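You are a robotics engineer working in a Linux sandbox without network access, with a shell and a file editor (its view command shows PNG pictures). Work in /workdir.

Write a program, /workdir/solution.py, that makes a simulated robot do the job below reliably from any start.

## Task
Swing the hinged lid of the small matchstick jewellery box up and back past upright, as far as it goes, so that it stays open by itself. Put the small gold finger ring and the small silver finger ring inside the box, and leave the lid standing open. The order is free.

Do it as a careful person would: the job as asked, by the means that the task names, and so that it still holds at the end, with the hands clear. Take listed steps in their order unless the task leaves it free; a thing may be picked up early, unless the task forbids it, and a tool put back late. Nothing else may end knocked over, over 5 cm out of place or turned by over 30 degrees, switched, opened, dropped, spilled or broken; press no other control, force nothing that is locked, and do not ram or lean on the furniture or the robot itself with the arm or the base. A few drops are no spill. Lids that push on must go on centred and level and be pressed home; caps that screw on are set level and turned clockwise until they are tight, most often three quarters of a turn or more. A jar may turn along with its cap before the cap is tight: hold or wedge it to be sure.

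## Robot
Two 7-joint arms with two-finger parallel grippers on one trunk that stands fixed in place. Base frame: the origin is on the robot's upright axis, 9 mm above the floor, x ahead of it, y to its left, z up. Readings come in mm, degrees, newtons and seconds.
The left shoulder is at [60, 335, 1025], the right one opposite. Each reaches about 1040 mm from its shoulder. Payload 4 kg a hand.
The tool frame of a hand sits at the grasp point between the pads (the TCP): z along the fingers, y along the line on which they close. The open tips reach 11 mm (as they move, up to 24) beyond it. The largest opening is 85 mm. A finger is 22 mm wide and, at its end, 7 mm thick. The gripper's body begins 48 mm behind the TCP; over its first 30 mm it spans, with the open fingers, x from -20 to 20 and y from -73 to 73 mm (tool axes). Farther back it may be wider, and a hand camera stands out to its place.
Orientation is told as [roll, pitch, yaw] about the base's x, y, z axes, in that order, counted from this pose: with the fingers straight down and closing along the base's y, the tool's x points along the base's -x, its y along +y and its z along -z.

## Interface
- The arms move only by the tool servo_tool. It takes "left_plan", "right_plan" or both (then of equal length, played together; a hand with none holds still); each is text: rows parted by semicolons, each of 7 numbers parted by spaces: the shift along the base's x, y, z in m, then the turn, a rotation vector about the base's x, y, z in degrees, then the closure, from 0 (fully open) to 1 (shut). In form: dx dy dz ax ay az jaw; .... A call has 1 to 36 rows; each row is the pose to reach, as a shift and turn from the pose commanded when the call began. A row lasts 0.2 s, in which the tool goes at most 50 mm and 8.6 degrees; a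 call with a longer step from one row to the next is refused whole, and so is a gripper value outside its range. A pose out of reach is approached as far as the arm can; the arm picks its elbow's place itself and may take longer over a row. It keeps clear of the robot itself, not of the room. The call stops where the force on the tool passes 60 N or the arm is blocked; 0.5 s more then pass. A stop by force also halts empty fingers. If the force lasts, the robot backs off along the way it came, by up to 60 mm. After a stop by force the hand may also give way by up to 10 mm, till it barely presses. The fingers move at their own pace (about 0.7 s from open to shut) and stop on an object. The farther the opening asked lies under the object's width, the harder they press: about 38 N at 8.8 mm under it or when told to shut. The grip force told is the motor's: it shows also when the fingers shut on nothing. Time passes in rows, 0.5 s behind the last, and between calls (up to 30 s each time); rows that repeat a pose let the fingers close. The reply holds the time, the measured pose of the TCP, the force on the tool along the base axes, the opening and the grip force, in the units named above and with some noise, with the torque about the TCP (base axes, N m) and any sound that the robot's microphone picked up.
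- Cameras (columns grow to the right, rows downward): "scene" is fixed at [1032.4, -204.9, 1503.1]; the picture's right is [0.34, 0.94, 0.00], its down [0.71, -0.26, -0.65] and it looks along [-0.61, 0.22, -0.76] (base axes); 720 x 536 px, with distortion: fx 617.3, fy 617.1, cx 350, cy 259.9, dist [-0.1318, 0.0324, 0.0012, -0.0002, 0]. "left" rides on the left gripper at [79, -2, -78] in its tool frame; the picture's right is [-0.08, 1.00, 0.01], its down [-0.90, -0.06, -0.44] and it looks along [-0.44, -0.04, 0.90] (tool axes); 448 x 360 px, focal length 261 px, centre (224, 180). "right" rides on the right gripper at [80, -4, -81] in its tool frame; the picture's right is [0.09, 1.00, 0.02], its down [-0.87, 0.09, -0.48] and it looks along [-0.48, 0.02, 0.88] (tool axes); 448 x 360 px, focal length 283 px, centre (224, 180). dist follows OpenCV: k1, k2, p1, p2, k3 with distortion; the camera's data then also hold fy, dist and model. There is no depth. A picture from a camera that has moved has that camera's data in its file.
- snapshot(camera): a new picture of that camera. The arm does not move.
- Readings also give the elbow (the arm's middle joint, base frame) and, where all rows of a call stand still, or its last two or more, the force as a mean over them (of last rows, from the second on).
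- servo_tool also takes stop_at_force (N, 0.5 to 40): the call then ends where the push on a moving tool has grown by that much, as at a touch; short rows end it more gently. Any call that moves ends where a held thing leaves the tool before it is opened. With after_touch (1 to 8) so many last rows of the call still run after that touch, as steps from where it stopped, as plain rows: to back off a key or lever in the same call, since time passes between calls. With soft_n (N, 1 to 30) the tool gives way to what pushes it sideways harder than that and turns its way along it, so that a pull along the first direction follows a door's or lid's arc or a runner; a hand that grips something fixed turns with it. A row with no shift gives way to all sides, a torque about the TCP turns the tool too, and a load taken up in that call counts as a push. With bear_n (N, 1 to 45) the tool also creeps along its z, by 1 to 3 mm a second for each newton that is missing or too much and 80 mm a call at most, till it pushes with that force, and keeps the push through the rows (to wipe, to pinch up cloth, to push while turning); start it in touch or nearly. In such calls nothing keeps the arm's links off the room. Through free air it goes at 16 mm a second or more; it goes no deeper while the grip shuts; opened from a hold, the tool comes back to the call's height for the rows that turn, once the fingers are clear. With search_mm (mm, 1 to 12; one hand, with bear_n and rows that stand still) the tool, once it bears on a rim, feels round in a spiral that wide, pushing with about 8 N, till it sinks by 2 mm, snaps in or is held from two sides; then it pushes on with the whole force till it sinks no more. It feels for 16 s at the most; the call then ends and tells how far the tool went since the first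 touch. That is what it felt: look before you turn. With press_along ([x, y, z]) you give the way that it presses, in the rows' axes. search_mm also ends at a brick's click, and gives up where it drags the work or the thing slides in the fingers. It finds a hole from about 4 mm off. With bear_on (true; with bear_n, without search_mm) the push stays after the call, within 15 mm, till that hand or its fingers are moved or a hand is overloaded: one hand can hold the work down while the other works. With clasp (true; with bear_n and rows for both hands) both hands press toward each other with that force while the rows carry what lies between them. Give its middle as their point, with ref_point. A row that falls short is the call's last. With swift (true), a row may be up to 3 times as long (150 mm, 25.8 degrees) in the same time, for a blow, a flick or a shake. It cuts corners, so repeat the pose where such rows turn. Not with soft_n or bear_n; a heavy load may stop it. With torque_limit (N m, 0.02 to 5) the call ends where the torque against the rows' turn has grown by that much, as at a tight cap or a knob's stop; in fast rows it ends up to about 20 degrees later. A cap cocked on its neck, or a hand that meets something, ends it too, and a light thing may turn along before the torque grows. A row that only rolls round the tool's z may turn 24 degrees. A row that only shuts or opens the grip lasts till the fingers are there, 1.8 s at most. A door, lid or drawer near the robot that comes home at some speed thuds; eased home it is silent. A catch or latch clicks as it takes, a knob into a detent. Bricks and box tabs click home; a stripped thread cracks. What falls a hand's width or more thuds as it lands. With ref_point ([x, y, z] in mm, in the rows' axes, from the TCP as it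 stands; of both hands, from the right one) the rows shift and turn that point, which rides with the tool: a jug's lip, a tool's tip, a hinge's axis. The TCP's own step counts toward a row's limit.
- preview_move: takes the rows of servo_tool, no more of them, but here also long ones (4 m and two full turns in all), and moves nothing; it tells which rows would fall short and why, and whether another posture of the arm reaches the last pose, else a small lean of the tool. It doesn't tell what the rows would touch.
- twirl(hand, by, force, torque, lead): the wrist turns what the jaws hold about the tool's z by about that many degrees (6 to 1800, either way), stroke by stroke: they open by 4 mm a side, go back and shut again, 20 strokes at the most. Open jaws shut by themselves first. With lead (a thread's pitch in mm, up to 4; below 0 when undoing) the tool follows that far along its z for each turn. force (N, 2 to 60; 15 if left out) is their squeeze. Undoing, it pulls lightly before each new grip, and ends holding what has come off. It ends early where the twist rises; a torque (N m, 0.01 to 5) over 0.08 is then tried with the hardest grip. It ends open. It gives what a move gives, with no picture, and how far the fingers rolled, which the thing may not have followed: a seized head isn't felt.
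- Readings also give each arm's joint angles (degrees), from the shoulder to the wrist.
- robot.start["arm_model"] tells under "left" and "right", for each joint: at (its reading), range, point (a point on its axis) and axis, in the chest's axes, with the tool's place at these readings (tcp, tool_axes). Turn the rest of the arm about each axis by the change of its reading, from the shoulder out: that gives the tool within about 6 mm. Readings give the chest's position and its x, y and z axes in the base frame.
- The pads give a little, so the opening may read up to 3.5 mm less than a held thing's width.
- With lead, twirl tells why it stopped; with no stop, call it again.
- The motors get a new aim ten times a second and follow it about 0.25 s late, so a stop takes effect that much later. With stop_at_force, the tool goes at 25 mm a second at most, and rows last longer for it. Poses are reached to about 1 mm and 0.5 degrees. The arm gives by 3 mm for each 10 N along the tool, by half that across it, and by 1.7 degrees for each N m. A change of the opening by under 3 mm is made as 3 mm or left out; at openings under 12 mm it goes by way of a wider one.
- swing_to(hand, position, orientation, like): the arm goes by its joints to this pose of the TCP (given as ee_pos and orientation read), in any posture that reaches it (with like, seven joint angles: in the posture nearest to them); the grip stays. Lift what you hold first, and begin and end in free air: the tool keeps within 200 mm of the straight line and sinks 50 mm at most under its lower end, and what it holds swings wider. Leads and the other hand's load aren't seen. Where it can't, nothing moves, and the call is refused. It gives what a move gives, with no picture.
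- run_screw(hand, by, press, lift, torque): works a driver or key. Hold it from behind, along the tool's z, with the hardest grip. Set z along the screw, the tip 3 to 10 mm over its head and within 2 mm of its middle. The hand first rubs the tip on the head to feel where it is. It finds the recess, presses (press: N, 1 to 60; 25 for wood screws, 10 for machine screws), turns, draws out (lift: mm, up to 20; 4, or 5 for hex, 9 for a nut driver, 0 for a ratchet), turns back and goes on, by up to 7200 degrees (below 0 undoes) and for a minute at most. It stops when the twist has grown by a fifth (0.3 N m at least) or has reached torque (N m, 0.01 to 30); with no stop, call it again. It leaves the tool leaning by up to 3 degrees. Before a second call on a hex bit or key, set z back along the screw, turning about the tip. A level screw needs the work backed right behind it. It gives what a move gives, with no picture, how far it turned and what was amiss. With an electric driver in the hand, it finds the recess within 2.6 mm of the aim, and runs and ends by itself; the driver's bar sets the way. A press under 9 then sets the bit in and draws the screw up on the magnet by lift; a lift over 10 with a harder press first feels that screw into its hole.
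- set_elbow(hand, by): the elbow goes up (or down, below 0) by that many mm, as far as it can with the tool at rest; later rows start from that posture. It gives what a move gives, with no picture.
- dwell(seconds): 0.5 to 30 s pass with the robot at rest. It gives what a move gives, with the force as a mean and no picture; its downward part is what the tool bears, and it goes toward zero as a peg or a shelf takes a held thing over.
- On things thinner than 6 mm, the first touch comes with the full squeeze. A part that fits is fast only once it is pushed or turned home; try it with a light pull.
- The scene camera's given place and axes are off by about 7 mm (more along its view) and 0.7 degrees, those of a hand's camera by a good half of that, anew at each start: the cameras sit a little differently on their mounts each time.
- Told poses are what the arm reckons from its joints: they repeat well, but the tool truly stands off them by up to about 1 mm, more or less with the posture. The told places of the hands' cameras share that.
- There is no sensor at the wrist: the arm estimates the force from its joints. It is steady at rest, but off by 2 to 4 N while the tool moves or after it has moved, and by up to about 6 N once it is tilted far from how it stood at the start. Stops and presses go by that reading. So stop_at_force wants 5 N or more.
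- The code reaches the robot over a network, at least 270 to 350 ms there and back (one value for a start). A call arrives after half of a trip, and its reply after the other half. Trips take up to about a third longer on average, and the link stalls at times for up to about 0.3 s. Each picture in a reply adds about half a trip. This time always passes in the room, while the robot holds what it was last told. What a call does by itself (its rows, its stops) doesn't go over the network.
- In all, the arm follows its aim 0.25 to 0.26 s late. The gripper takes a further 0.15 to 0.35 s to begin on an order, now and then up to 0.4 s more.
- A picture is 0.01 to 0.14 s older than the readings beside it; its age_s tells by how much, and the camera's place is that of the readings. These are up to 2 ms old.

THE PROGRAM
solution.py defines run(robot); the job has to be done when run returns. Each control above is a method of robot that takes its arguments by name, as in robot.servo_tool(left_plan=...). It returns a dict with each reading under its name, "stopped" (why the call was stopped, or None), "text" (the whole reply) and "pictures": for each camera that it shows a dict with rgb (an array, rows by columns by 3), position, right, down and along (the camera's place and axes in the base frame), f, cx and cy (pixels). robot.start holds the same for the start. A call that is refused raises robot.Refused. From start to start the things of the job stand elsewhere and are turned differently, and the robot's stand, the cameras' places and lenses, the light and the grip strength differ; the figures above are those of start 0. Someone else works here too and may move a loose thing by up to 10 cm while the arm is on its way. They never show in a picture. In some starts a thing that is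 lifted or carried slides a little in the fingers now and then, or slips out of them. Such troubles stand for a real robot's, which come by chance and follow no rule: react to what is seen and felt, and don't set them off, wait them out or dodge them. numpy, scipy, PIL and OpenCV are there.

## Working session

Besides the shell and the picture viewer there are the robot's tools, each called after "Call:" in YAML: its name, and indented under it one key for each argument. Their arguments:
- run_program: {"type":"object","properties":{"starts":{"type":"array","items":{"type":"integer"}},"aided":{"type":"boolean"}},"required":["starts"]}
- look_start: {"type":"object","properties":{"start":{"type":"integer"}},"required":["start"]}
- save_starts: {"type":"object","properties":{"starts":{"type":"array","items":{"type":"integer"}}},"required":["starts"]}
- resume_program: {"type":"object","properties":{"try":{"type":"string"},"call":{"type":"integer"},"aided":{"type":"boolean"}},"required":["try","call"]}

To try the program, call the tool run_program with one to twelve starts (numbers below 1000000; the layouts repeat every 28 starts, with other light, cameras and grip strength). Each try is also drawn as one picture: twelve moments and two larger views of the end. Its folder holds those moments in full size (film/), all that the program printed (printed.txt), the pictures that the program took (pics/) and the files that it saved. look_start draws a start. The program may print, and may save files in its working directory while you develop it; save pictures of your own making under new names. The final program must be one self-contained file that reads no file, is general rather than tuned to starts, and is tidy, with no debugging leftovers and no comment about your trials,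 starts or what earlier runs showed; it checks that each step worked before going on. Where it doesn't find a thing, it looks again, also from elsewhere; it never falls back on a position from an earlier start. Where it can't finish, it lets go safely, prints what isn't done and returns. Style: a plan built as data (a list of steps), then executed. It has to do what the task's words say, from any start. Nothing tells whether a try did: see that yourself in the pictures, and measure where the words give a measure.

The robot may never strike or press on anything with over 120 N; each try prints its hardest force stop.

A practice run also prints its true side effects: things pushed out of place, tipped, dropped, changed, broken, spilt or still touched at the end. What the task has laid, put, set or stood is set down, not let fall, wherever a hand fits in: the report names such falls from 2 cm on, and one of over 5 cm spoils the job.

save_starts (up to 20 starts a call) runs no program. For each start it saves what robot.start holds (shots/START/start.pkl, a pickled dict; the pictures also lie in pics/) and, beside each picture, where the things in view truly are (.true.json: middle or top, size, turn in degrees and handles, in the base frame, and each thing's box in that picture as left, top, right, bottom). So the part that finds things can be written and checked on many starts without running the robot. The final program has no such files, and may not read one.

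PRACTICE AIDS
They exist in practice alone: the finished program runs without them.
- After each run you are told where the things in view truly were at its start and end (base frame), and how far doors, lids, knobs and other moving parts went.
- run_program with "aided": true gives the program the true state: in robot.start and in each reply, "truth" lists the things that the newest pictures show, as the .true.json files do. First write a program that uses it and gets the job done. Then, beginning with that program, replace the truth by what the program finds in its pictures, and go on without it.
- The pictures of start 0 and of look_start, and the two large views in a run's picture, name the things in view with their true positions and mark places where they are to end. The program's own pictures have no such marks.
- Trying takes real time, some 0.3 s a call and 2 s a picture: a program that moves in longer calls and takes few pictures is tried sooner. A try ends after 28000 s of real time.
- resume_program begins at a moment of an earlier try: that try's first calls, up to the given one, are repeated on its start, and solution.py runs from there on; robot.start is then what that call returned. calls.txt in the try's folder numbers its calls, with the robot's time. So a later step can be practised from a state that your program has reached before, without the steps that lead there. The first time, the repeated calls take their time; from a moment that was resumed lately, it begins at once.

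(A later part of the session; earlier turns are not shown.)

```bash
cd /workdir && ls -la . dev runs | head -100 && cat dev/a_base.py
```

```text
.:
total 44
drwxr-xr-x  7 agent agent  4096 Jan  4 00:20 .
drwxr-xr-x 22 root  root   4096 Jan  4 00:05 ..
drwxr-xr-x  2 agent agent  4096 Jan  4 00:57 dev
drwxr-xr-x  2 agent agent  4096 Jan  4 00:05 pics
drwxr-xr-x 20 agent agent  4096 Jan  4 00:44 runs
drwxr-xr-x 16 agent agent  4096 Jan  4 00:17 shots
-rw-r--r--  1 agent agent 14240 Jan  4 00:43 solution.py
drwxr-xr-x  3 agent agent  4096 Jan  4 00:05 start0

dev:
total 3900
drwxr-xr-x 2 agent agent    4096 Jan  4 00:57 .
drwxr-xr-x 7 agent agent    4096 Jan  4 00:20 ..
-rw-r--r-- 1 agent agent    5241 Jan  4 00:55 a_base.py
-rw-r--r-- 1 agent agent   12918 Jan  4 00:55 b_see.py
-rw-r--r-- 1 agent agent    5165 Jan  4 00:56 cal.pkl
-rw-r--r-- 1 agent agent    2317 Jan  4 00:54 caltrue.pkl
-rw-r--r-- 1 agent agent    1044 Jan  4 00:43 clr.py
-rw-r--r-- 1 agent agent    9368 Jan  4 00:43 collect.py
-rw-r--r-- 1 agent agent     884 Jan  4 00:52 data.py
-rw-r--r-- 1 agent agent    1334 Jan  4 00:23 kin.py
-rw-r--r-- 1 agent agent    3375 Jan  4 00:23 lib0.py
-rw-r--r-- 1 agent agent  613417 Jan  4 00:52 m0.png
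-rw-r--r-- 1 agent agent 3263180 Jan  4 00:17 m1.png
-rw-r--r-- 1 agent agent     566 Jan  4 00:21 mos.py
-rw-r--r-- 1 agent agent      81 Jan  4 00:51 pre.py
-rw-r--r-- 1 agent agent    1212 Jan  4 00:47 t1.py
-rw-r--r-- 1 agent agent    1265 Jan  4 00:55 t2.py
-rw-r--r-- 1 agent agent    1220 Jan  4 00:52 t3.py
-rw-r--r-- 1 agent agent    2345 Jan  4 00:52 t4.py
-rw-r--r-- 1 agent agent    1524 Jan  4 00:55 t5.py
-rw-r--r-- 1 agent agent     987 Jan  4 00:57 t6.py
-rw-r--r-- 1 agent agent     683 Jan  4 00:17 tab.py
-rw-r--r-- 1 agent agent     398 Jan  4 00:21 util.py

runs:
total 80
drwxr-xr-x 20 agent agent 4096 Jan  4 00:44 .
drwxr-xr-x  7 agent agent 4096 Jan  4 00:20 ..
drwxr-xr-x  4 agent agent 4096 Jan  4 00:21 002_start0
drwxr-xr-x  4 agent agent 4096 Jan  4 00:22 003_start0
drwxr-xr-x  4 agent agent 4096 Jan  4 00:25 004_start0
drwxr-xr-x  4 agent agent 4096 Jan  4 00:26 005_start0
drwxr-xr-x  4 agent agent 4096 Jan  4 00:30 006_start0
drwxr-xr-x  4 agent agent 4096 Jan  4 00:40 007_start1
drwxr-xr-x  4 agent agent 4096 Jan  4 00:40 007_start2
drwxr-xr-x  4 agent agent 4096 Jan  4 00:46 008_start10
drwxr-xr-x  4 agent agent 4096 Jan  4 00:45 008_start11
drwxr-xr-x  4 agent agent 4096 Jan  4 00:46 008_start12
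drwxr-xr-x  4 agent agent 4096 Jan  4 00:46 008_start13
drwxr-xr-x  4 agent agent 4096 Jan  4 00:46 008_start3
drwxr-xr-x  4 agent agent 4096 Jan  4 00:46 008_start4
drwxr-xr-x  4 agent agent 4096 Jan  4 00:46 008_start5
drwxr-xr-x  4 agent agent 4096 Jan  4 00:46 008_start6
drwxr-xr-x  4 agent agent 4096 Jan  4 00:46 008_start7
drwxr-xr-x  4 agent agent 4096 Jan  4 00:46 008_start8
drwxr-xr-x  4 agent agent 4096 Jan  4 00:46 008_start9
"""Opens the matchstick jewellery box and lays the gold and the silver ring in it.

The box is light and loose and its lid falls shut by itself, so one hand raises the lid by the
knob, turning with it, and the other takes it loosely between open fingers and swings it back to
its stop. Lengths are in mm and angles in degrees. A pose is a pair (position, rotation matrix).
"""
from dataclasses import dataclass, replace
from functools import cached_property
from itertools import product

import cv2
import numpy as np
from scipy import ndimage
from scipy.optimize import least_squares
from scipy.spatial.transform import Rotation

X, Y, Z = np.eye(3)
FINGERS_DOWN = np.diag([-1.0, 1.0, -1.0])

# The box's frame stands on the table under its middle, with x toward the hinge.
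HALF_DEPTH, HALF_WIDTH, BOX_HEIGHT, WALL = 37.5, 56.0, 42.0, 4.0
# The lid's frame lies in the hinge and is parallel to the box's while the lid is shut.
LID_LENGTH, LID_THICKNESS, LID_STOP = 78.0, 6.0, 110.0
KNOB, KNOB_RADIUS = np.array([-61.0, 0.0, 13.5]), 6.5
RING_RADIUS = {"gold": 10.8, "silver": 11.5}
RING_WIRE = 3.0
USUAL_TABLE_HEIGHT = 760.0  # only seeds the search: the cameras measure the true height


class Setback(Exception):
    """A step did not work; it may be tried again."""


# ---------------------------------------------------------------- geometry

def unit(vector):
    return np.asarray(vector, float) / np.linalg.norm(vector)


def turn(axis, degrees):
    return Rotation.from_rotvec(axis * degrees, degrees=True).as_matrix()


def turn_between(first, second):
    return Rotation.from_matrix(second @ first.T).as_rotvec(degrees=True)


def blend(first, second, share):
    part = Rotation.from_rotvec(share * turn_between(first[1], second[1]), degrees=True)
    return first[0] + share * (second[0] - first[0]), part.as_matrix() @ first[1]


def pointing(yaw, lean):
    """The tool's axes with the fingers down, leaning forward by lean, headed toward yaw."""
    return turn(Z, yaw) @ turn(Y, -lean) @ FINGERS_DOWN


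def raised(pose, height):
    return pose[0] + height * Z, pose[1]


def backed(pose, distance):
    return pose[0] - distance * pose[1][:, 2], pose[1]


def tip_length(opening):
    """How far the fingertips reach beyond the TCP: they swing on links 57 mm long."""
    return np.sqrt(57.0 ** 2 - (opening / 2 - 6) ** 2) - 33.0


def block_points(low, high, pitch):
    axes = [np.linspace(a, b, int(np.ceil((b - a) / pitch)) + 1) for a, b in zip(low, high)]
    return np.array(list(product(*axes)))


def corners(low, high):
    return np.array(list(product(*zip(low, high))), float)


def finger_blocks(opening):
    """Blocks (low corner, high corner) around both fingers and their links, in the tool frame."""
    pad, tip = opening / 2, tip_length(opening)
    one = np.array([[(-11, pad, tip - 12), (11, pad + 8, tip)],
                    [(-12, pad, tip - 38), (12, pad + 16, tip - 8)],
                    [(-19, pad / 2, tip - 64), (19, pad + 40, tip - 40)],
                    [(-20, 0, -78), (20, 70, tip - 64)]])
    other = np.sort(one * [1, -1, 1], axis=1)
    return [*one, *other]


def gripper_points(opening):
    """Points that fill the fingers, the gripper's body and its camera, in the tool frame."""
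    body = block_points((-42, -42, -160), (42, 42, -66), 12)
    return np.vstack([*(block_points(*block, 9) for block in finger_blocks(opening)),
                      body[np.hypot(body[:, 0], body[:, 1]) < 47],
                      block_points((40, -24, -115), (104, 24, -66), 16)])


def distance_to_block(points, low, high):
    beyond = np.maximum(np.asarray(low) - points, points - np.asarray(high))
    return np.linalg.norm(np.maximum(beyond, 0), axis=-1) + np.minimum(beyond.max(axis=-1), 0)


@dataclass(frozen=True)
class Box:
    x: float
    y: float
    table: float
    yaw: float
    lid: float

    @cached_property
    def axes(self):
        return turn(Z, self.yaw)

    @cached_property
    def lid_axes(self):
        return self.axes @ turn(Y, self.lid)

    @cached_property
    def origin(self):
        return np.array([self.x, self.y, self.table])

    @cached_property
    def hinge(self):
        return self.at([HALF_DEPTH, 0, BOX_HEIGHT])

    def at(self, points):
        return self.origin + np.asarray(points) @ self.axes.T

    def on_lid(self, points):
        return self.hinge + np.asarray(points) @ self.lid_axes.T

    def local(self, points):
        return (points - self.origin) @ self.axes

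    def surrounds(self, point):
        return bool(np.all(np.abs(self.local(point)[:2]) < [HALF_DEPTH - WALL, HALF_WIDTH - WALL]))

    def clearance(self, points):
        """The least distance from the points to the walls, the lid and the knob."""
        body, lid = np.abs(self.local(points)), (points - self.hinge) @ self.lid_axes
        corner = (HALF_DEPTH, HALF_WIDTH, BOX_HEIGHT)
        blocks = [(body, (HALF_DEPTH - WALL, -WALL, -WALL), corner),
                  (body, (-WALL, HALF_WIDTH - WALL, -WALL), corner),
                  (lid, (-LID_LENGTH, -HALF_WIDTH, 0), (0, HALF_WIDTH, LID_THICKNESS)),
                  (lid, KNOB - KNOB_RADIUS, KNOB + KNOB_RADIUS)]
        return min(distance_to_block(*block).min() for block in blocks)
```

```bash
cd /workdir && cat dev/b_see.py
```

```text
# ---------------------------------------------------------------- pictures

def ramp(values, low, high):
    return np.clip((values - low) / (high - low), 0, 1)


def blur(image, sigma):
    return cv2.GaussianBlur(image, (0, 0), sigma)


def peak_nearby(image):
    return cv2.dilate(blur(image, 1), np.ones((5, 5)))


def sample(image, pixels):
    return ndimage.map_coordinates(image, [pixels[..., 1], pixels[..., 0]], order=1, mode="nearest")


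def colour_cast(rgb):
    """The tint of the brighter half of a picture, which mostly shows the grey table and floor."""
    pixels = rgb.reshape(-1, 3).astype(np.float32) + 1
    level = pixels.mean(axis=1, keepdims=True)
    usable = (level[:, 0] >= np.percentile(level, 40)) & (level[:, 0] <= np.percentile(level, 90))
    return np.median((pixels / level)[usable], axis=0)


class View:
    """A white-balanced picture and its camera, moved by a correction (shift and turn)."""

    def __init__(self, picture, cast=1.0, correction=np.zeros(6), covers=()):
        told_axes = np.column_stack([picture["right"], picture["down"], picture["along"]])
        self.position = picture["position"] + told_axes @ correction[:3]
        self.axes = told_axes @ Rotation.from_rotvec(correction[3:], degrees=True).as_matrix()
        self.focal = np.array([picture["f"], picture.get("fy", picture["f"])])
        self.centre = np.array([picture["cx"], picture["cy"]]) - 0.5
        self.distortion = np.array(picture.get("dist", np.zeros(5)), float)
        self.raw, self.cast = picture["rgb"], np.float32(cast)
        self.size = np.array(self.raw.shape[1::-1])
        self.covers = covers

    @cached_property
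    def uncovered(self):
        mask = np.ones(self.raw.shape[:2], np.float32)
        for points in self.covers:
            pixels = np.clip(self.project(points), -1e4, 1e4).round().astype(np.int32)
            cv2.fillConvexPoly(mask, cv2.convexHull(pixels), 0)
        return cv2.erode(mask, np.ones((3, 3)))

    @cached_property
    def rgb(self):
        return self.raw.astype(np.float32) / self.cast

    @cached_property
    def grey(self):
        return self.rgb.mean(axis=2)

    @cached_property
    def materials(self):
        """Per pixel: how much like matchsticks it is, how much like their heads, how well lit."""
        red, green, blue = cv2.split(blur(self.rgb, 0.6))
        warmth = (red - blue) / (red + blue + 12)
        redness = (red - green) / (red + green + 12)
        matches = ramp(warmth / np.clip(peak_nearby(warmth), 0.2, 0.32), 0.25, 0.75)
        heads = ramp(redness / np.clip(peak_nearby(redness), 0.4, 0.55), 0.45, 0.75)
        return cv2.merge([matches, heads, ramp(red, 15, 40) * self.uncovered])

    def project(self, points):
        local = (np.asarray(points) - self.position) @ self.axes
        x, y = np.moveaxis(local[..., :2] / np.maximum(local[..., 2:], 5), -1, 0)
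        k1, k2, p1, p2, k3 = self.distortion
        r2 = x * x + y * y
        radial = 1 + r2 * (k1 + r2 * (k2 + r2 * k3))
        bent = [x * radial + 2 * p1 * x * y + p2 * (r2 + 2 * x * x),
                y * radial + 2 * p2 * x * y + p1 * (r2 + 2 * y * y)]
        return np.stack(bent, axis=-1) * self.focal + self.centre

    def shows(self, points, margin=0):
        pixels = self.project(points)
        return np.all((pixels >= margin) & (pixels < self.size - 1 - margin), axis=-1)

    def point_at_height(self, pixel, height):
        bent = ((np.asarray(pixel, float) - self.centre) / self.focal).reshape(1, 1, 2)
        ray = self.axes @ [*cv2.undistortPoints(bent, np.eye(3), self.distortion).ravel(), 1]
        return self.position + ray * (height - self.position[2]) / ray[2]

    def pixels_per_mm(self, point):
        return self.focal[0] / max((point - self.position) @ self.axes[:, 2], 5)


# ---------------------------------------------------------------- calibrating a hand's camera

def pad_outline(opening):
    """Points on the outline that the pads show to the hand's camera, and the ways outward."""
    pad, tip = opening / 2, tip_length(opening)
    edges = [((11, pad + 1.5, tip - 3.2), (11, pad + 5, tip - 3.2), Z),
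             ((11, pad + 6.2, tip - 5), (11, pad + 6.2, tip - 8), Y),
             ((6, pad + 0.2, tip + 0.8), (-5, pad + 0.2, tip + 0.8), -Y),
             ((-11.8, pad + 0.2, tip - 7), (-11.8, pad + 0.2, tip - 28), -Y)]
    rows = np.array([(point, unit(np.subtract(end, start)), outward)
                     for start, end, outward in edges for point in np.linspace(start, end, 6)])
    return np.concatenate([rows, rows * [1, -1, 1]]).transpose(1, 0, 2)


def outline_pixels(shot, correction):
    """Where the pads' outline should be in a shot (picture, pose, opening), and its normals."""
    picture, (position, axes), opening = shot
    view = View(picture, correction=correction)
    points, along, outward = pad_outline(opening) @ axes.T
    pixels = view.project(position + points)
    normals = (view.project(position + points + along) - pixels)[:, ::-1] * [1, -1]
    facing = np.sum(normals * (view.project(position + points + outward) - pixels), axis=1)
    return pixels, normals * (np.sign(facing) / np.linalg.norm(normals, axis=1))[:, None]


def calibrate_on_pads(shots):
    """The correction of a hand's camera that lays the pads' outline on their edges in the shots.

    Also gives the share of the outline that then fits.
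    """
    greys = [View(shot[0]).grey for shot in shots]
    smooth = [blur(np.log(grey + 20), 1.5) for grey in greys]

    def contrast(correction):
        total = 0
        for shot, image in zip(shots, smooth):
            pixels, normals = outline_pixels(shot, correction)
            steps = sample(image, pixels + 3 * normals) - sample(image, pixels - 3 * normals)
            total += np.minimum(steps, 0.6).sum()
        return total

    def nearest_edges(shot, grey, correction, reach):
        pixels, normals = outline_pixels(shot, correction)
        offsets = np.arange(-reach, reach + 0.01, 0.1)
        profiles = sample(grey, pixels[:, None] + offsets[:, None] * normals[:, None])
        rise = ndimage.gaussian_filter1d(profiles, 8, axis=1, order=1, mode="nearest")
        return pixels + offsets[rise.argmax(axis=1), None] * normals

    def misses(correction, edges):
        found = [np.sum((pixels - edge) * normals, axis=1) for edge, (pixels, normals)
                 in zip(edges, (outline_pixels(shot, correction) for shot in shots))]
        return np.concatenate(found)

    shifts = np.arange(-14, 15, 2.0)
    correction = max((np.array([x, y, z, 0, 0, 0]) for x, y, z
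                      in product(shifts, shifts, (-12, -6, 0, 6, 12))), key=contrast)
    for reach in (7, 4, 3):
        edges = [nearest_edges(*pair, correction, reach) for pair in zip(shots, greys)]
        correction = least_squares(
            lambda c: np.concatenate([np.tanh(misses(c, edges) * 3 / reach) * reach / 3,
                                      c / [4, 4, 6, 0.15, 0.15, 0.15]]), correction).x
    return correction, np.mean(np.abs(misses(correction, edges)) < 1)


# ---------------------------------------------------------------- seeing the box

PLAIN, WOOD, HEADS, UNSURE = (0, 0, 255), (255, 0, 255), (255, 255, 255), (0, 0, 0)
TAPE_HALF_WIDTH = 47.0


def face(axis, sign, low, high, material):
    """The side of the block from low to high that looks along sign * axis."""
    quad = np.array([low, low, high, high], float)
    quad[[1, 3], (axis + 1) % 3] = quad[[3, 1], (axis + 1) % 3]
    quad[:, axis] = high[axis] if sign > 0 else low[axis]
    return quad, sign * np.eye(3)[axis], material


def sides(low, high, material):
    return [face(axis, sign, low, high, material) for axis, sign in product((0, 1), (-1, 1))]


def body_faces():
    """The faces that the box shows, without its lid; later ones are drawn over earlier ones."""
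    x, y, top, rim, band = 36.4, 54.7, 41.6, 2.3, 5.1
    return [face(2, 1, (-x, -y, 0), (x, y, top), HEADS),
            face(2, 1, (rim - x, rim - y, 0), (x - rim, y - rim, top), PLAIN),
            face(2, 1, (5 - x, 5 - y, 0), (x - 5, y - 5, top), UNSURE),
            *sides((-x, -y, 0), (x, y, top), WOOD),
            *sides((-x, -y, top - band), (x, y, top), HEADS),
            face(0, 1, (0, -TAPE_HALF_WIDTH, top - 10), (x, TAPE_HALF_WIDTH, top), UNSURE)]


def lid_faces():
    low, high = (-76.2, -55.4, 1.9), (-1.0, 55.4, 4.5)
    strips = (low, (-72.0, *high[1:])), ((-3.5, *low[1:]), high)
    return [*(face(axis, sign, low, high, WOOD) for axis, sign in product((1, 2), (-1, 1))),
            *(face(0, sign, low, high, HEADS) for sign in (-1, 1)),
            *(face(2, sign, *strip, HEADS) for sign, strip in product((-1, 1), strips)),
            face(2, -1, (-2, -TAPE_HALF_WIDTH, 0), (2, TAPE_HALF_WIDTH, 0), UNSURE)]


BODY_FACES, LID_FACES = body_faces(), lid_faces()


def draw_box(view, box, corner, size, scale):
    """The materials that the box would show in a window of the view, drawn at a scale."""
    canvas = np.empty((size[1] * 3, size[0] * 3, 3), np.uint8)
    canvas[:] = PLAIN

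    def on_canvas(points):
        pixels = (view.project(points) - corner + 0.5) * scale * 3 - 0.5
        return np.round(np.clip(pixels, -1e4, 1e4) * 16).astype(np.int32)

    def draw(faces, place, axes):
        quads = place(np.array([entry[0] for entry in faces]))
        for (_, normal, material), quad, pixels in zip(faces, quads, on_canvas(quads)):
            if (view.position - quad[0]) @ axes @ normal > 0:
                cv2.fillConvexPoly(canvas, pixels, material, shift=4)

    parts = [(BODY_FACES, box.at, box.axes), (LID_FACES, box.on_lid, box.lid_axes)]
    sees_top = (view.position - box.hinge) @ box.lid_axes[:, 2] > 0
    for part in parts if sees_top else []:
        draw(*part)
    knob = box.on_lid(KNOB)
    radius = 0.9 * KNOB_RADIUS * view.pixels_per_mm(knob) * scale * 3
    cv2.circle(canvas, on_canvas(knob).tolist(), int(radius * 16), HEADS, -1, shift=4)
    for part in [] if sees_top else parts[::-1]:
        draw(*part)
    return cv2.resize(canvas, size, interpolation=cv2.INTER_AREA).astype(np.float32) / 255


class BoxWindow:
    """The part of a view around a guessed box, in which drawn boxes are held against it."""

    def __init__(self, view, box, mm_per_pixel):
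        self.view = view
        outline = view.project(np.vstack([
            box.at(corners((-HALF_DEPTH, -HALF_WIDTH, 0), (HALF_DEPTH, HALF_WIDTH, BOX_HEIGHT))),
            box.on_lid([(-LID_LENGTH, y, LID_THICKNESS) for y in (-HALF_WIDTH, HALF_WIDTH)])]))
        stride = max(1.0, mm_per_pixel * view.pixels_per_mm(box.at([0, 0, BOX_HEIGHT])))
        self.corner = np.clip(outline.min(axis=0) - 9 * stride, 0, view.size - 4 * stride)
        far_corner = np.clip(outline.max(axis=0) + 9 * stride, self.corner + 4 * stride, view.size)
        self.size = tuple(np.ceil((far_corner - self.corner) / stride).astype(int).tolist())
        self.scale = 1 / stride
        shrink = np.column_stack([np.eye(2) * self.scale, (0.5 - self.corner) * self.scale - 0.5])
        self.seen = cv2.warpAffine(blur(view.materials, 0.35 * stride), shrink, self.size)

    def layers(self, box):
        drawn = draw_box(self.view, box, self.corner, self.size, self.scale)
        lit = self.seen[..., 2:]
        return drawn[..., :2] * lit, self.seen[..., :2] * drawn[..., 2:] * lit

    def difference(self, box):
        drawn, seen = self.layers(box)
        return (blur(drawn - seen, 1.2) * [1, 1.5]).ravel()

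    def agreement(self, box):
        """From 0 to 1: how well the drawn and the seen wood and match heads overlap."""
        drawn, seen = (blur(layer, 1.2) for layer in self.layers(box))
        both, either = np.minimum(drawn, seen), np.maximum(drawn, seen)
        return float(np.mean(both.sum(axis=(0, 1)) / (either.sum(axis=(0, 1)) + 10)))


def fit_box(views, box, free, levels=(5, 2.5, 1)):
    """Adjusts the named fields of the box to the views, coarse to fine; gives it and its score."""
    for mm_per_pixel in levels:
        windows = [BoxWindow(view, box, mm_per_pixel) for view in views]

        def shifted(change):
            return replace(box, **{name: getattr(box, name) + d for name, d in zip(free, change)})

        def difference(change):
            return np.concatenate([window.difference(shifted(change)) for window in windows])

        nudges = np.eye(len(free)) * 0.6 * mm_per_pixel
        for _ in range(6):
            slopes = np.array([difference(nudge) - difference(-nudge) for nudge in nudges]) / 2
            steps = np.linalg.solve(slopes @ slopes.T + 0.02 * np.eye(len(free)),
                                    -slopes @ difference(np.zeros(len(free))))
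            box = shifted(np.clip(1.3 * steps, -4, 4) @ nudges)
            if np.abs(steps).max() < 0.12:
                break
    return box, np.mean([BoxWindow(view, box, 1.5).agreement(box) for view in views])
```

```bash
cd /workdir && cat dev/collect.py && cat dev/data.py dev/pre.py dev/mos.py dev/t2.py
```

```text
import pickle
class Hand:
    def __init__(self, robot, side):
        self.robot, self.side = robot, side
        self.sign = 1 if side == "left" else -1
        model = robot.start["arm_model"][side]
        joints = np.array(model["point"])
        self.shoulder = np.array(robot.start["chest position"]) + joints[1]
        self.span = np.linalg.norm(joints[3] - joints[1]) + np.linalg.norm(joints[5] - joints[3])
        self.wrist_length = np.linalg.norm(model["tcp"] - joints[5])
        self.easy_posture = [-15, 20, -45, 85, 15, 82, 140]
        self.read(robot.start)
        self.aim, self.asked_opening = self.pose, min(self.opening, 85)
    def read(self, reply):
        angles = Rotation.from_euler("xyz", reply[self.side + "_orientation"], degrees=True)
        self.pose = np.array(reply[self.side + "_ee_pos"]), angles.as_matrix() @ FINGERS_DOWN
        self.opening = reply[self.side + "_opening"]
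        self.reply = reply
    def reaches(self, pose):
        return np.linalg.norm(backed(pose, self.wrist_length)[0] - self.shoulder) < self.span - 14
    def plan(self, rows):
        jaw = 1 - self.asked_opening / 85
        lines = [[*(p - self.aim[0]) / 1000, *turn_between(self.aim[1], R), jaw] for p, R in rows]
        return {self.side + "_plan": "; ".join(" ".join(f"{v:.5f}" for v in line) for line in lines)}
    def move(self, poses, step=45, twist=8, **options):
        rows = []
        for start, end in zip([self.aim] + poses, poses):
            n = max(np.linalg.norm(end[0] - start[0]) / step, np.linalg.norm(turn_between(start[1], end[1])) / twist)
            n = max(1, int(np.ceil(n)))
            rows += [blend(start, end, (k + 1) / n) for k in range(n)]
        for first in range(0, len(rows), 20):
            part = rows[first:first + 20]
            reply = self.robot.servo_tool(**self.plan(part), **options)
            self.read(reply)
            miss = np.linalg.norm(self.pose[0] - part[-1][0]) > 4 or np.linalg.norm(turn_between(self.pose[1], part[-1][1])) > 2.5
            print(self.side, reply['t'], self.pose[0], self.opening, [round(j) for j in reply[self.side + '_joint angles']], reply[self.side + '_force'], 'MISS' if miss and not reply['stopped'] else '', reply['stopped'] or '', [(k, v) for k, v in reply.items() if 'sound' in k or 'heard' in k] or '')
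            if miss and not reply['stopped']: print(reply['text'].split('chest axes')[1][50:])
            if options and not reply['stopped']: self.aim = part[-1]; continue
            self.aim = self.pose if miss or reply["stopped"] else blend(part[-1], self.pose, 0.3)
            if miss or reply["stopped"]: return reply['stopped'] or 'miss'
    def grip(self, opening):
        self.asked_opening = opening
        self.move([self.aim] * 2)
    def swing(self, pose):
        angles = Rotation.from_matrix(pose[1] @ FINGERS_DOWN).as_euler("xyz", degrees=True)
        try:
            reply = self.robot.swing_to(hand=self.side, position=pose[0].tolist(), orientation=angles.tolist(), like=self.easy_posture)
        except self.robot.Refused as e:
            print('REFUSED', e); return self.move([pose])
        self.read(reply); self.aim = pose
        print('swing', self.side, reply['t'], self.pose[0] - pose[0], [round(j) for j in reply[self.side + '_joint angles']], reply['stopped'])
    def park(self):
        pose = (np.array([450., self.sign * 280, 1060]), pointing(self.sign * 15, 0))
        self.move([pose]); self.swing(pose)
    def view_pose(self, target, distance, yaw):
        for lean in range(0, 60, 3):
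            R = pointing(yaw, lean)
            pose = target - R @ ([79, 0, -79] + distance * unit([-0.22, 0, 1])), R
            if self.reaches(pose): break
        return pose

LOG = []
TRUE = {}
def snap(robot, hands, cam, tag):
    r = robot.snapshot(camera=cam)
    for t in r['truth']:
        old = TRUE.get(t['name'])
        if tag.split()[0] not in ('held', 'front', 'hover', 'down') and old and 'centre' in t and t['name'] in ('gold ring', 'silver ring', 'matchstick jewellery box', 'bangle') and np.linalg.norm(np.subtract(old['centre'], t['centre'])) > 5:
            print('   CHANGE', tag, t['name'], old['centre'], old['yaw'], '->', t['centre'], t['yaw'], t['tilt'])
        TRUE[t['name']] = t
    h = hands.get(cam)
    LOG.append(dict(tag=tag, cam=cam, pic=r['pictures'][cam], truth=dict(TRUE), pose=h and h.pose, opening=h and h.opening))
    print('   snap', tag, 'lid', TRUE['jewellery box lid']['now'])
def true_box():
    l = TRUE['jewellery box lid']; yaw = np.degrees(np.arctan2(-l['axis'][0], l['axis'][1]))
    p = np.array(l['pivot']) - turn(Z, yaw) @ [HALF_DEPTH, 0, BOX_HEIGHT]
    return Box(*p, yaw, l['now'])

def job(robot):
    hands = {s: Hand(robot, s) for s in ('left', 'right')}
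    S = lambda h, tag: snap(robot, hands, h if isinstance(h, str) else h.side, tag)
    for t in robot.start['truth']: TRUE[t['name']] = t
    S('scene', 'start')
    for h in hands.values():
        h.park()
        h.move([(np.array([570., h.sign * 230, 1000]), pointing(0, 8))]); S(h, 'survey')
        h.grip(34); S(h, 'survey34'); h.grip(12); S(h, 'survey12')
    box = true_box()
    a, b = (hands['left'], hands['right']) if box.y > 0 else (hands['right'], hands['left'])
    a.asked_opening = 85
    a.move([a.view_pose(box.at([0, 0, 45]), 210, box.yaw)]); S(a, 'top')
    def kp(box, th):
        box = replace(box, lid=th); R = box.lid_axes @ pointing(-18 * a.sign, 43)
        return box.on_lid(KNOB) - R @ [5, 0, 18.5], R
    def cp(box, th):
        box = replace(box, lid=th); z = box.axes @ unit([.3, -.85 * b.sign, -.44])
        x = -b.sign * unit(np.cross(box.lid_axes[:, 2], z)); R = np.column_stack([x, np.cross(z, x), z])
        return box.on_lid([-57, 34 * b.sign, 0]) - R @ [0, b.sign * 15, tip_length(30)], R
    b.asked_opening = 30; b.move([raised(backed(cp(box, 34), 100), 40)]); S(b, 'wait')
    a.asked_opening = 32; a.move([backed(kp(box, 0), 110), backed(kp(box, 0), 60)]); S(a, 'pre')
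    box = true_box()
    a.move([backed(kp(box, 0), 60), backed(kp(box, 0), 22)]); S(a, 'pre2')
    box = true_box()
    a.move([backed(kp(box, 0), 22)]); a.move([kp(box, 0)], step=4, stop_at_force=8); a.grip(9); S(a, 'knob')
    a.move([raised(kp(box, t), 1) for t in range(0, 39, 2)]); S(a, 'lifted'); S(b, 'lifted')
    b.move([backed(cp(box, 31), 45)]); S(b, 'precage'); b.move([cp(box, 31)], step=10); S(b, 'cage')
    a.grip(28); a.move([backed(kp(box, 38), 30)], step=15); 
    a.move([(a.aim[0] + [-90, a.sign * 150, 60], pointing(0, 12))]); S(b, 'caged')
    b.move([cp(box, t) for t in np.linspace(31, 106, 20)[1:]], step=8); S(b, 'swung')
    b.move([backed(cp(box, 106), 70)], step=15); S(b, 'out')
    b.move([raised(backed(cp(box, 106), 110), 60)]); S(b, 'out2')
    b.park(); a.park(); S('scene', 'open')
    for name in ('gold', 'silver'):
      for attempt in range(3):
        S('scene', 'before ' + name)
        c = lambda: np.array([*TRUE[name + ' ring']['centre'][:2], box.table])
        h = hands['left' if c()[1] > 0 else 'right']
        def g():
            best = []
            for yaw, lean in product(range(15, 166, 15), (0, 5, 10, 15, 20, 25, -5, -10, -15)):
                R = pointing(yaw * h.sign + np.degrees(np.arctan2(*(c() - h.shoulder)[1::-1])), lean); off = np.sign(lean) * np.interp(abs(lean), [0, 5, 10, 20], [0, 4, 6.5, 8.5])
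                p = c() - R @ [off, 0, tip_length(34)] + Z * (11 - abs(off)) * abs(np.sin(np.radians(lean)))
                if h.reaches(raised((p, R), 60)):
                    cl = box.clearance(p + gripper_points(34) @ R.T)
                    best.append((abs(lean) + abs(yaw - 30) / 15 + 4 * max(0, 10 - cl), yaw, lean, cl, p, R))
            best = min(best, key=lambda t: t[0]); print('grasp', best[:4]); return best[4:]
        h.asked_opening = 34
        h.move([h.view_pose(c(), 260, 0)]); S(h, 'over ' + name); box = true_box()
        G = g(); h.move([raised(G, 125)]); h.move([raised(G, 45)]); S(h, 'near ' + name)
        if np.linalg.norm(g()[0] - G[0]) > 6: h.move([raised(G, 125)]); continue
        h.move([raised(G, 5)], step=15); S(h, 'low ' + name)
        h.move([raised(G, -10)], step=1, stop_at_force=6); h.grip(17); S(h, 'gripped ' + name)
        h.move([raised(G, 20)], step=8); h.move([raised(G, 65)]); S(h, 'held ' + name)
        if h.opening < 20: h.move([raised(G, 125)]); continue
        R = pointing(box.yaw, 12)
        d = lambda x, z: (box.at([x, 17 * (1 if name == 'gold' else -1), 4 + z]) - R @ [0, 0, 24], R)
        loc = box.local(h.aim[0])
        if loc[0] > -20: h.move([(box.at([loc[0], np.sign(loc[1]) * max(abs(loc[1]), 140), loc[2]]), h.aim[1]), (box.at([-40, np.sign(loc[1]) * 140, loc[2]]), h.aim[1])])
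        h.move([d(-40, 65)]); S(h, 'front ' + name); box = true_box()
        if h.opening < 20: h.move([raised(h.aim, 80)]); h.park(); continue
        h.move([d(-2, 55)]); S(h, 'hover ' + name)
        h.move([d(-2, 10)], step=15); h.move([d(-2, 3)], step=2, stop_at_force=6); S(h, 'down ' + name)
        h.grip(29); h.move([d(-2, 60)], step=15)
        h.move([d(-30, 135)]); h.move([h.view_pose(box.at([0, 0, 4]), 255, box.yaw)]); S(h, 'check ' + name)
        h.park()
        if box.surrounds(c()): break
    S('scene', 'end')
def run(robot):
    try: job(robot)
    finally: pickle.dump(LOG, open('log.pkl', 'wb')); print('\n' * 2500)
import pickle,glob
def logs(pat='runs/00[78]_start*'):
    out={}
    for d in glob.glob(pat):
        out[int(d.split('start')[1])]=pickle.load(open(d+'/log.pkl','rb'))
    return dict(sorted(out.items()))
def tbox(e):
    l=e['truth']['jewellery box lid']; yaw=np.degrees(np.arctan2(-l['axis'][0],l['axis'][1]))
    b=e['truth'].get('matchstick jewellery box')
    if b and abs(b['yaw']+90-yaw)<1: yaw=0.7*yaw+0.3*(b['yaw']+90)
    bx=Box(0,0,0,yaw,l['now'])
    ps=[np.array(l['pivot'])-bx.hinge, np.array(l['handles'][0])-bx.on_lid([-61.5,0,14]), np.array(l['centre'])-bx.on_lid([-39,0,3])]
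    return Box(*np.mean(ps,axis=0),yaw,l['now'])
np.set_printoptions(precision=2,suppress=True,linewidth=200)
def mkview(e,cast,c):
    cov=[e['pose'][0]+corners(*b)@e['pose'][1].T for b in finger_blocks(e['opening'])] if e['pose'] is not None else []
    return View(e['pic'],cast,c,cov)
import time
for f in ('a_base','b_see','data'): exec(open(f'dev/{f}.py').read())
import sys,cv2,numpy as np,glob
def mosaic(ims,cols,w,out='dev/m0.png'):
    ims=[cv2.resize(i,(w,int(round(w*0.8))),interpolation=cv2.INTER_AREA if i.shape[1]>w else cv2.INTER_CUBIC) for i in ims]
    while len(ims)%cols: ims.append(np.zeros_like(ims[0]))
    cv2.imwrite(out,np.vstack([np.hstack(ims[i:i+cols]) for i in range(0,len(ims),cols)]))
if __name__=='__main__':
    ims=[]
    for f in sys.argv[3:]:
        i=cv2.imread(f); cv2.putText(i,f.split('/')[-1][:-4],(4,16),0,0.55,(255,0,255),2); ims.append(i)
    mosaic(ims,int(sys.argv[1]),int(sys.argv[2]))
exec(open('dev/pre.py').read())
L=logs(); C={}; Q=[]
for s in L:
  for cam in ('left','right'):
    es=[e for e in L[s] if e['tag'].startswith('survey') and e['cam']==cam]
    c,q=calibrate_on_pads([(e['pic'],e['pose'],e['opening']) for e in es]); Q.append(q)
    C[s,cam]=c,colour_cast(es[0]['pic']['rgb'])
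  C[s,'scene']=np.zeros(6),colour_cast(L[s][0]['pic']['rgb'])
print(np.array(Q))
pickle.dump(C,open('dev/cal.pkl','wb'))
R={}
for s in L:
  for e in L[s]:
    t=e['tag'].split()[0]
    if e['truth'].get('matchstick jewellery box',{}).get('tilt',0)>2 or t in('survey34','survey12','low','gripped','held','before'): continue
    tb=tbox(e); c,cast=C[s,e['cam']]; v=mkview(e,cast,c)
    if not v.shows(tb.origin,10): continue
    if t in('top','pre','pre2','survey','start'): free=('x','y','table','yaw'); g=replace(tb,x=tb.x+12,y=tb.y-10,table=760,yaw=0)
    else: free=('x','y','yaw','lid'); g=replace(tb,x=tb.x+6,y=tb.y-6,yaw=tb.yaw+3,lid=tb.lid+6)
    b,q=fit_box([v],g,free)
    R.setdefault(t,[]).append([*(b.origin-tb.origin),b.yaw-tb.yaw,b.lid-tb.lid,q])
np.set_printoptions(precision=1)
for t,v in R.items():
    v=np.array(v); print(f'{t:8}',len(v),'mean',v[:,:5].mean(0),'max',abs(v[:,:5]).max(0),'score %.2f %.2f'%(v[:,5].min(),np.median(v[:,5])))
```

```bash
cd /workdir && ls runs/008_start5 runs/008_start5/pics | head -80; python dev/mos.py 4 480 $(for s in 0 1 2 3 4 5 6 7 8 9 10 11; do echo shots/$s/pics/000_scene.png; done) 2>&1 || ls shots/0 shots/0/pics; cat dev/tab.py; nproc
```

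```text
runs/008_start5:
calls.txt
film
film.png
log.pkl
pics
printed.txt
solution.py

runs/008_start5/pics:
000_left.json
000_left.png
000_right.json
000_right.png
000_scene.json
000_scene.png
001_scene.json
001_scene.png
006_left.json
006_left.png
008_left.json
008_left.png
011_left.json
011_left.png
016_right.json
016_right.png
018_right.json
018_right.png
021_right.json
021_right.png
023_left.json
023_left.png
026_right.json
026_right.png
028_left.json
028_left.png
031_left.json
031_left.png
036_left.json
036_left.png
039_left.json
039_left.png
040_right.json
040_right.png
042_right.json
042_right.png
044_right.json
044_right.png
050_right.json
050_right.png
053_right.json
053_right.png
055_right.json
055_right.png
057_right.json
057_right.png
064_scene.json
064_scene.png
065_scene.json
065_scene.png
067_left.json
067_left.png
071_left.json
071_left.png
073_left.json
073_left.png
077_left.json
077_left.png
081_left.json
081_left.png
083_left.json
083_left.png
085_left.json
085_left.png
089_left.json
089_left.png
095_left.json
095_left.png
099_scene.json
099_scene.png
import json,glob,pickle,sys,os
for s in sorted(int(x) for x in os.listdir('shots')):
    th={}
    for c in ('scene','left','right'):
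        for t in json.load(open(f'shots/{s}/pics/000_{c}.true.json'))['things']:
            th.setdefault(t['name'],t).setdefault('cams',[]).append(c[0])
    d=pickle.load(open(f'shots/{s}/start.pkl','rb'))
    print('---',s,d['left_ee_pos'],d['left_orientation'],d['right_ee_pos'],d['right_orientation'],d['pictures']['scene']['position'],d['pictures']['scene']['f'],d['pictures']['left']['f'],d['pictures']['right']['f'])
    for n in sorted(th):
        t=th[n]
        print('  ',n,{k:v for k,v in t.items() if k not in('name','box','moves')})
2
```

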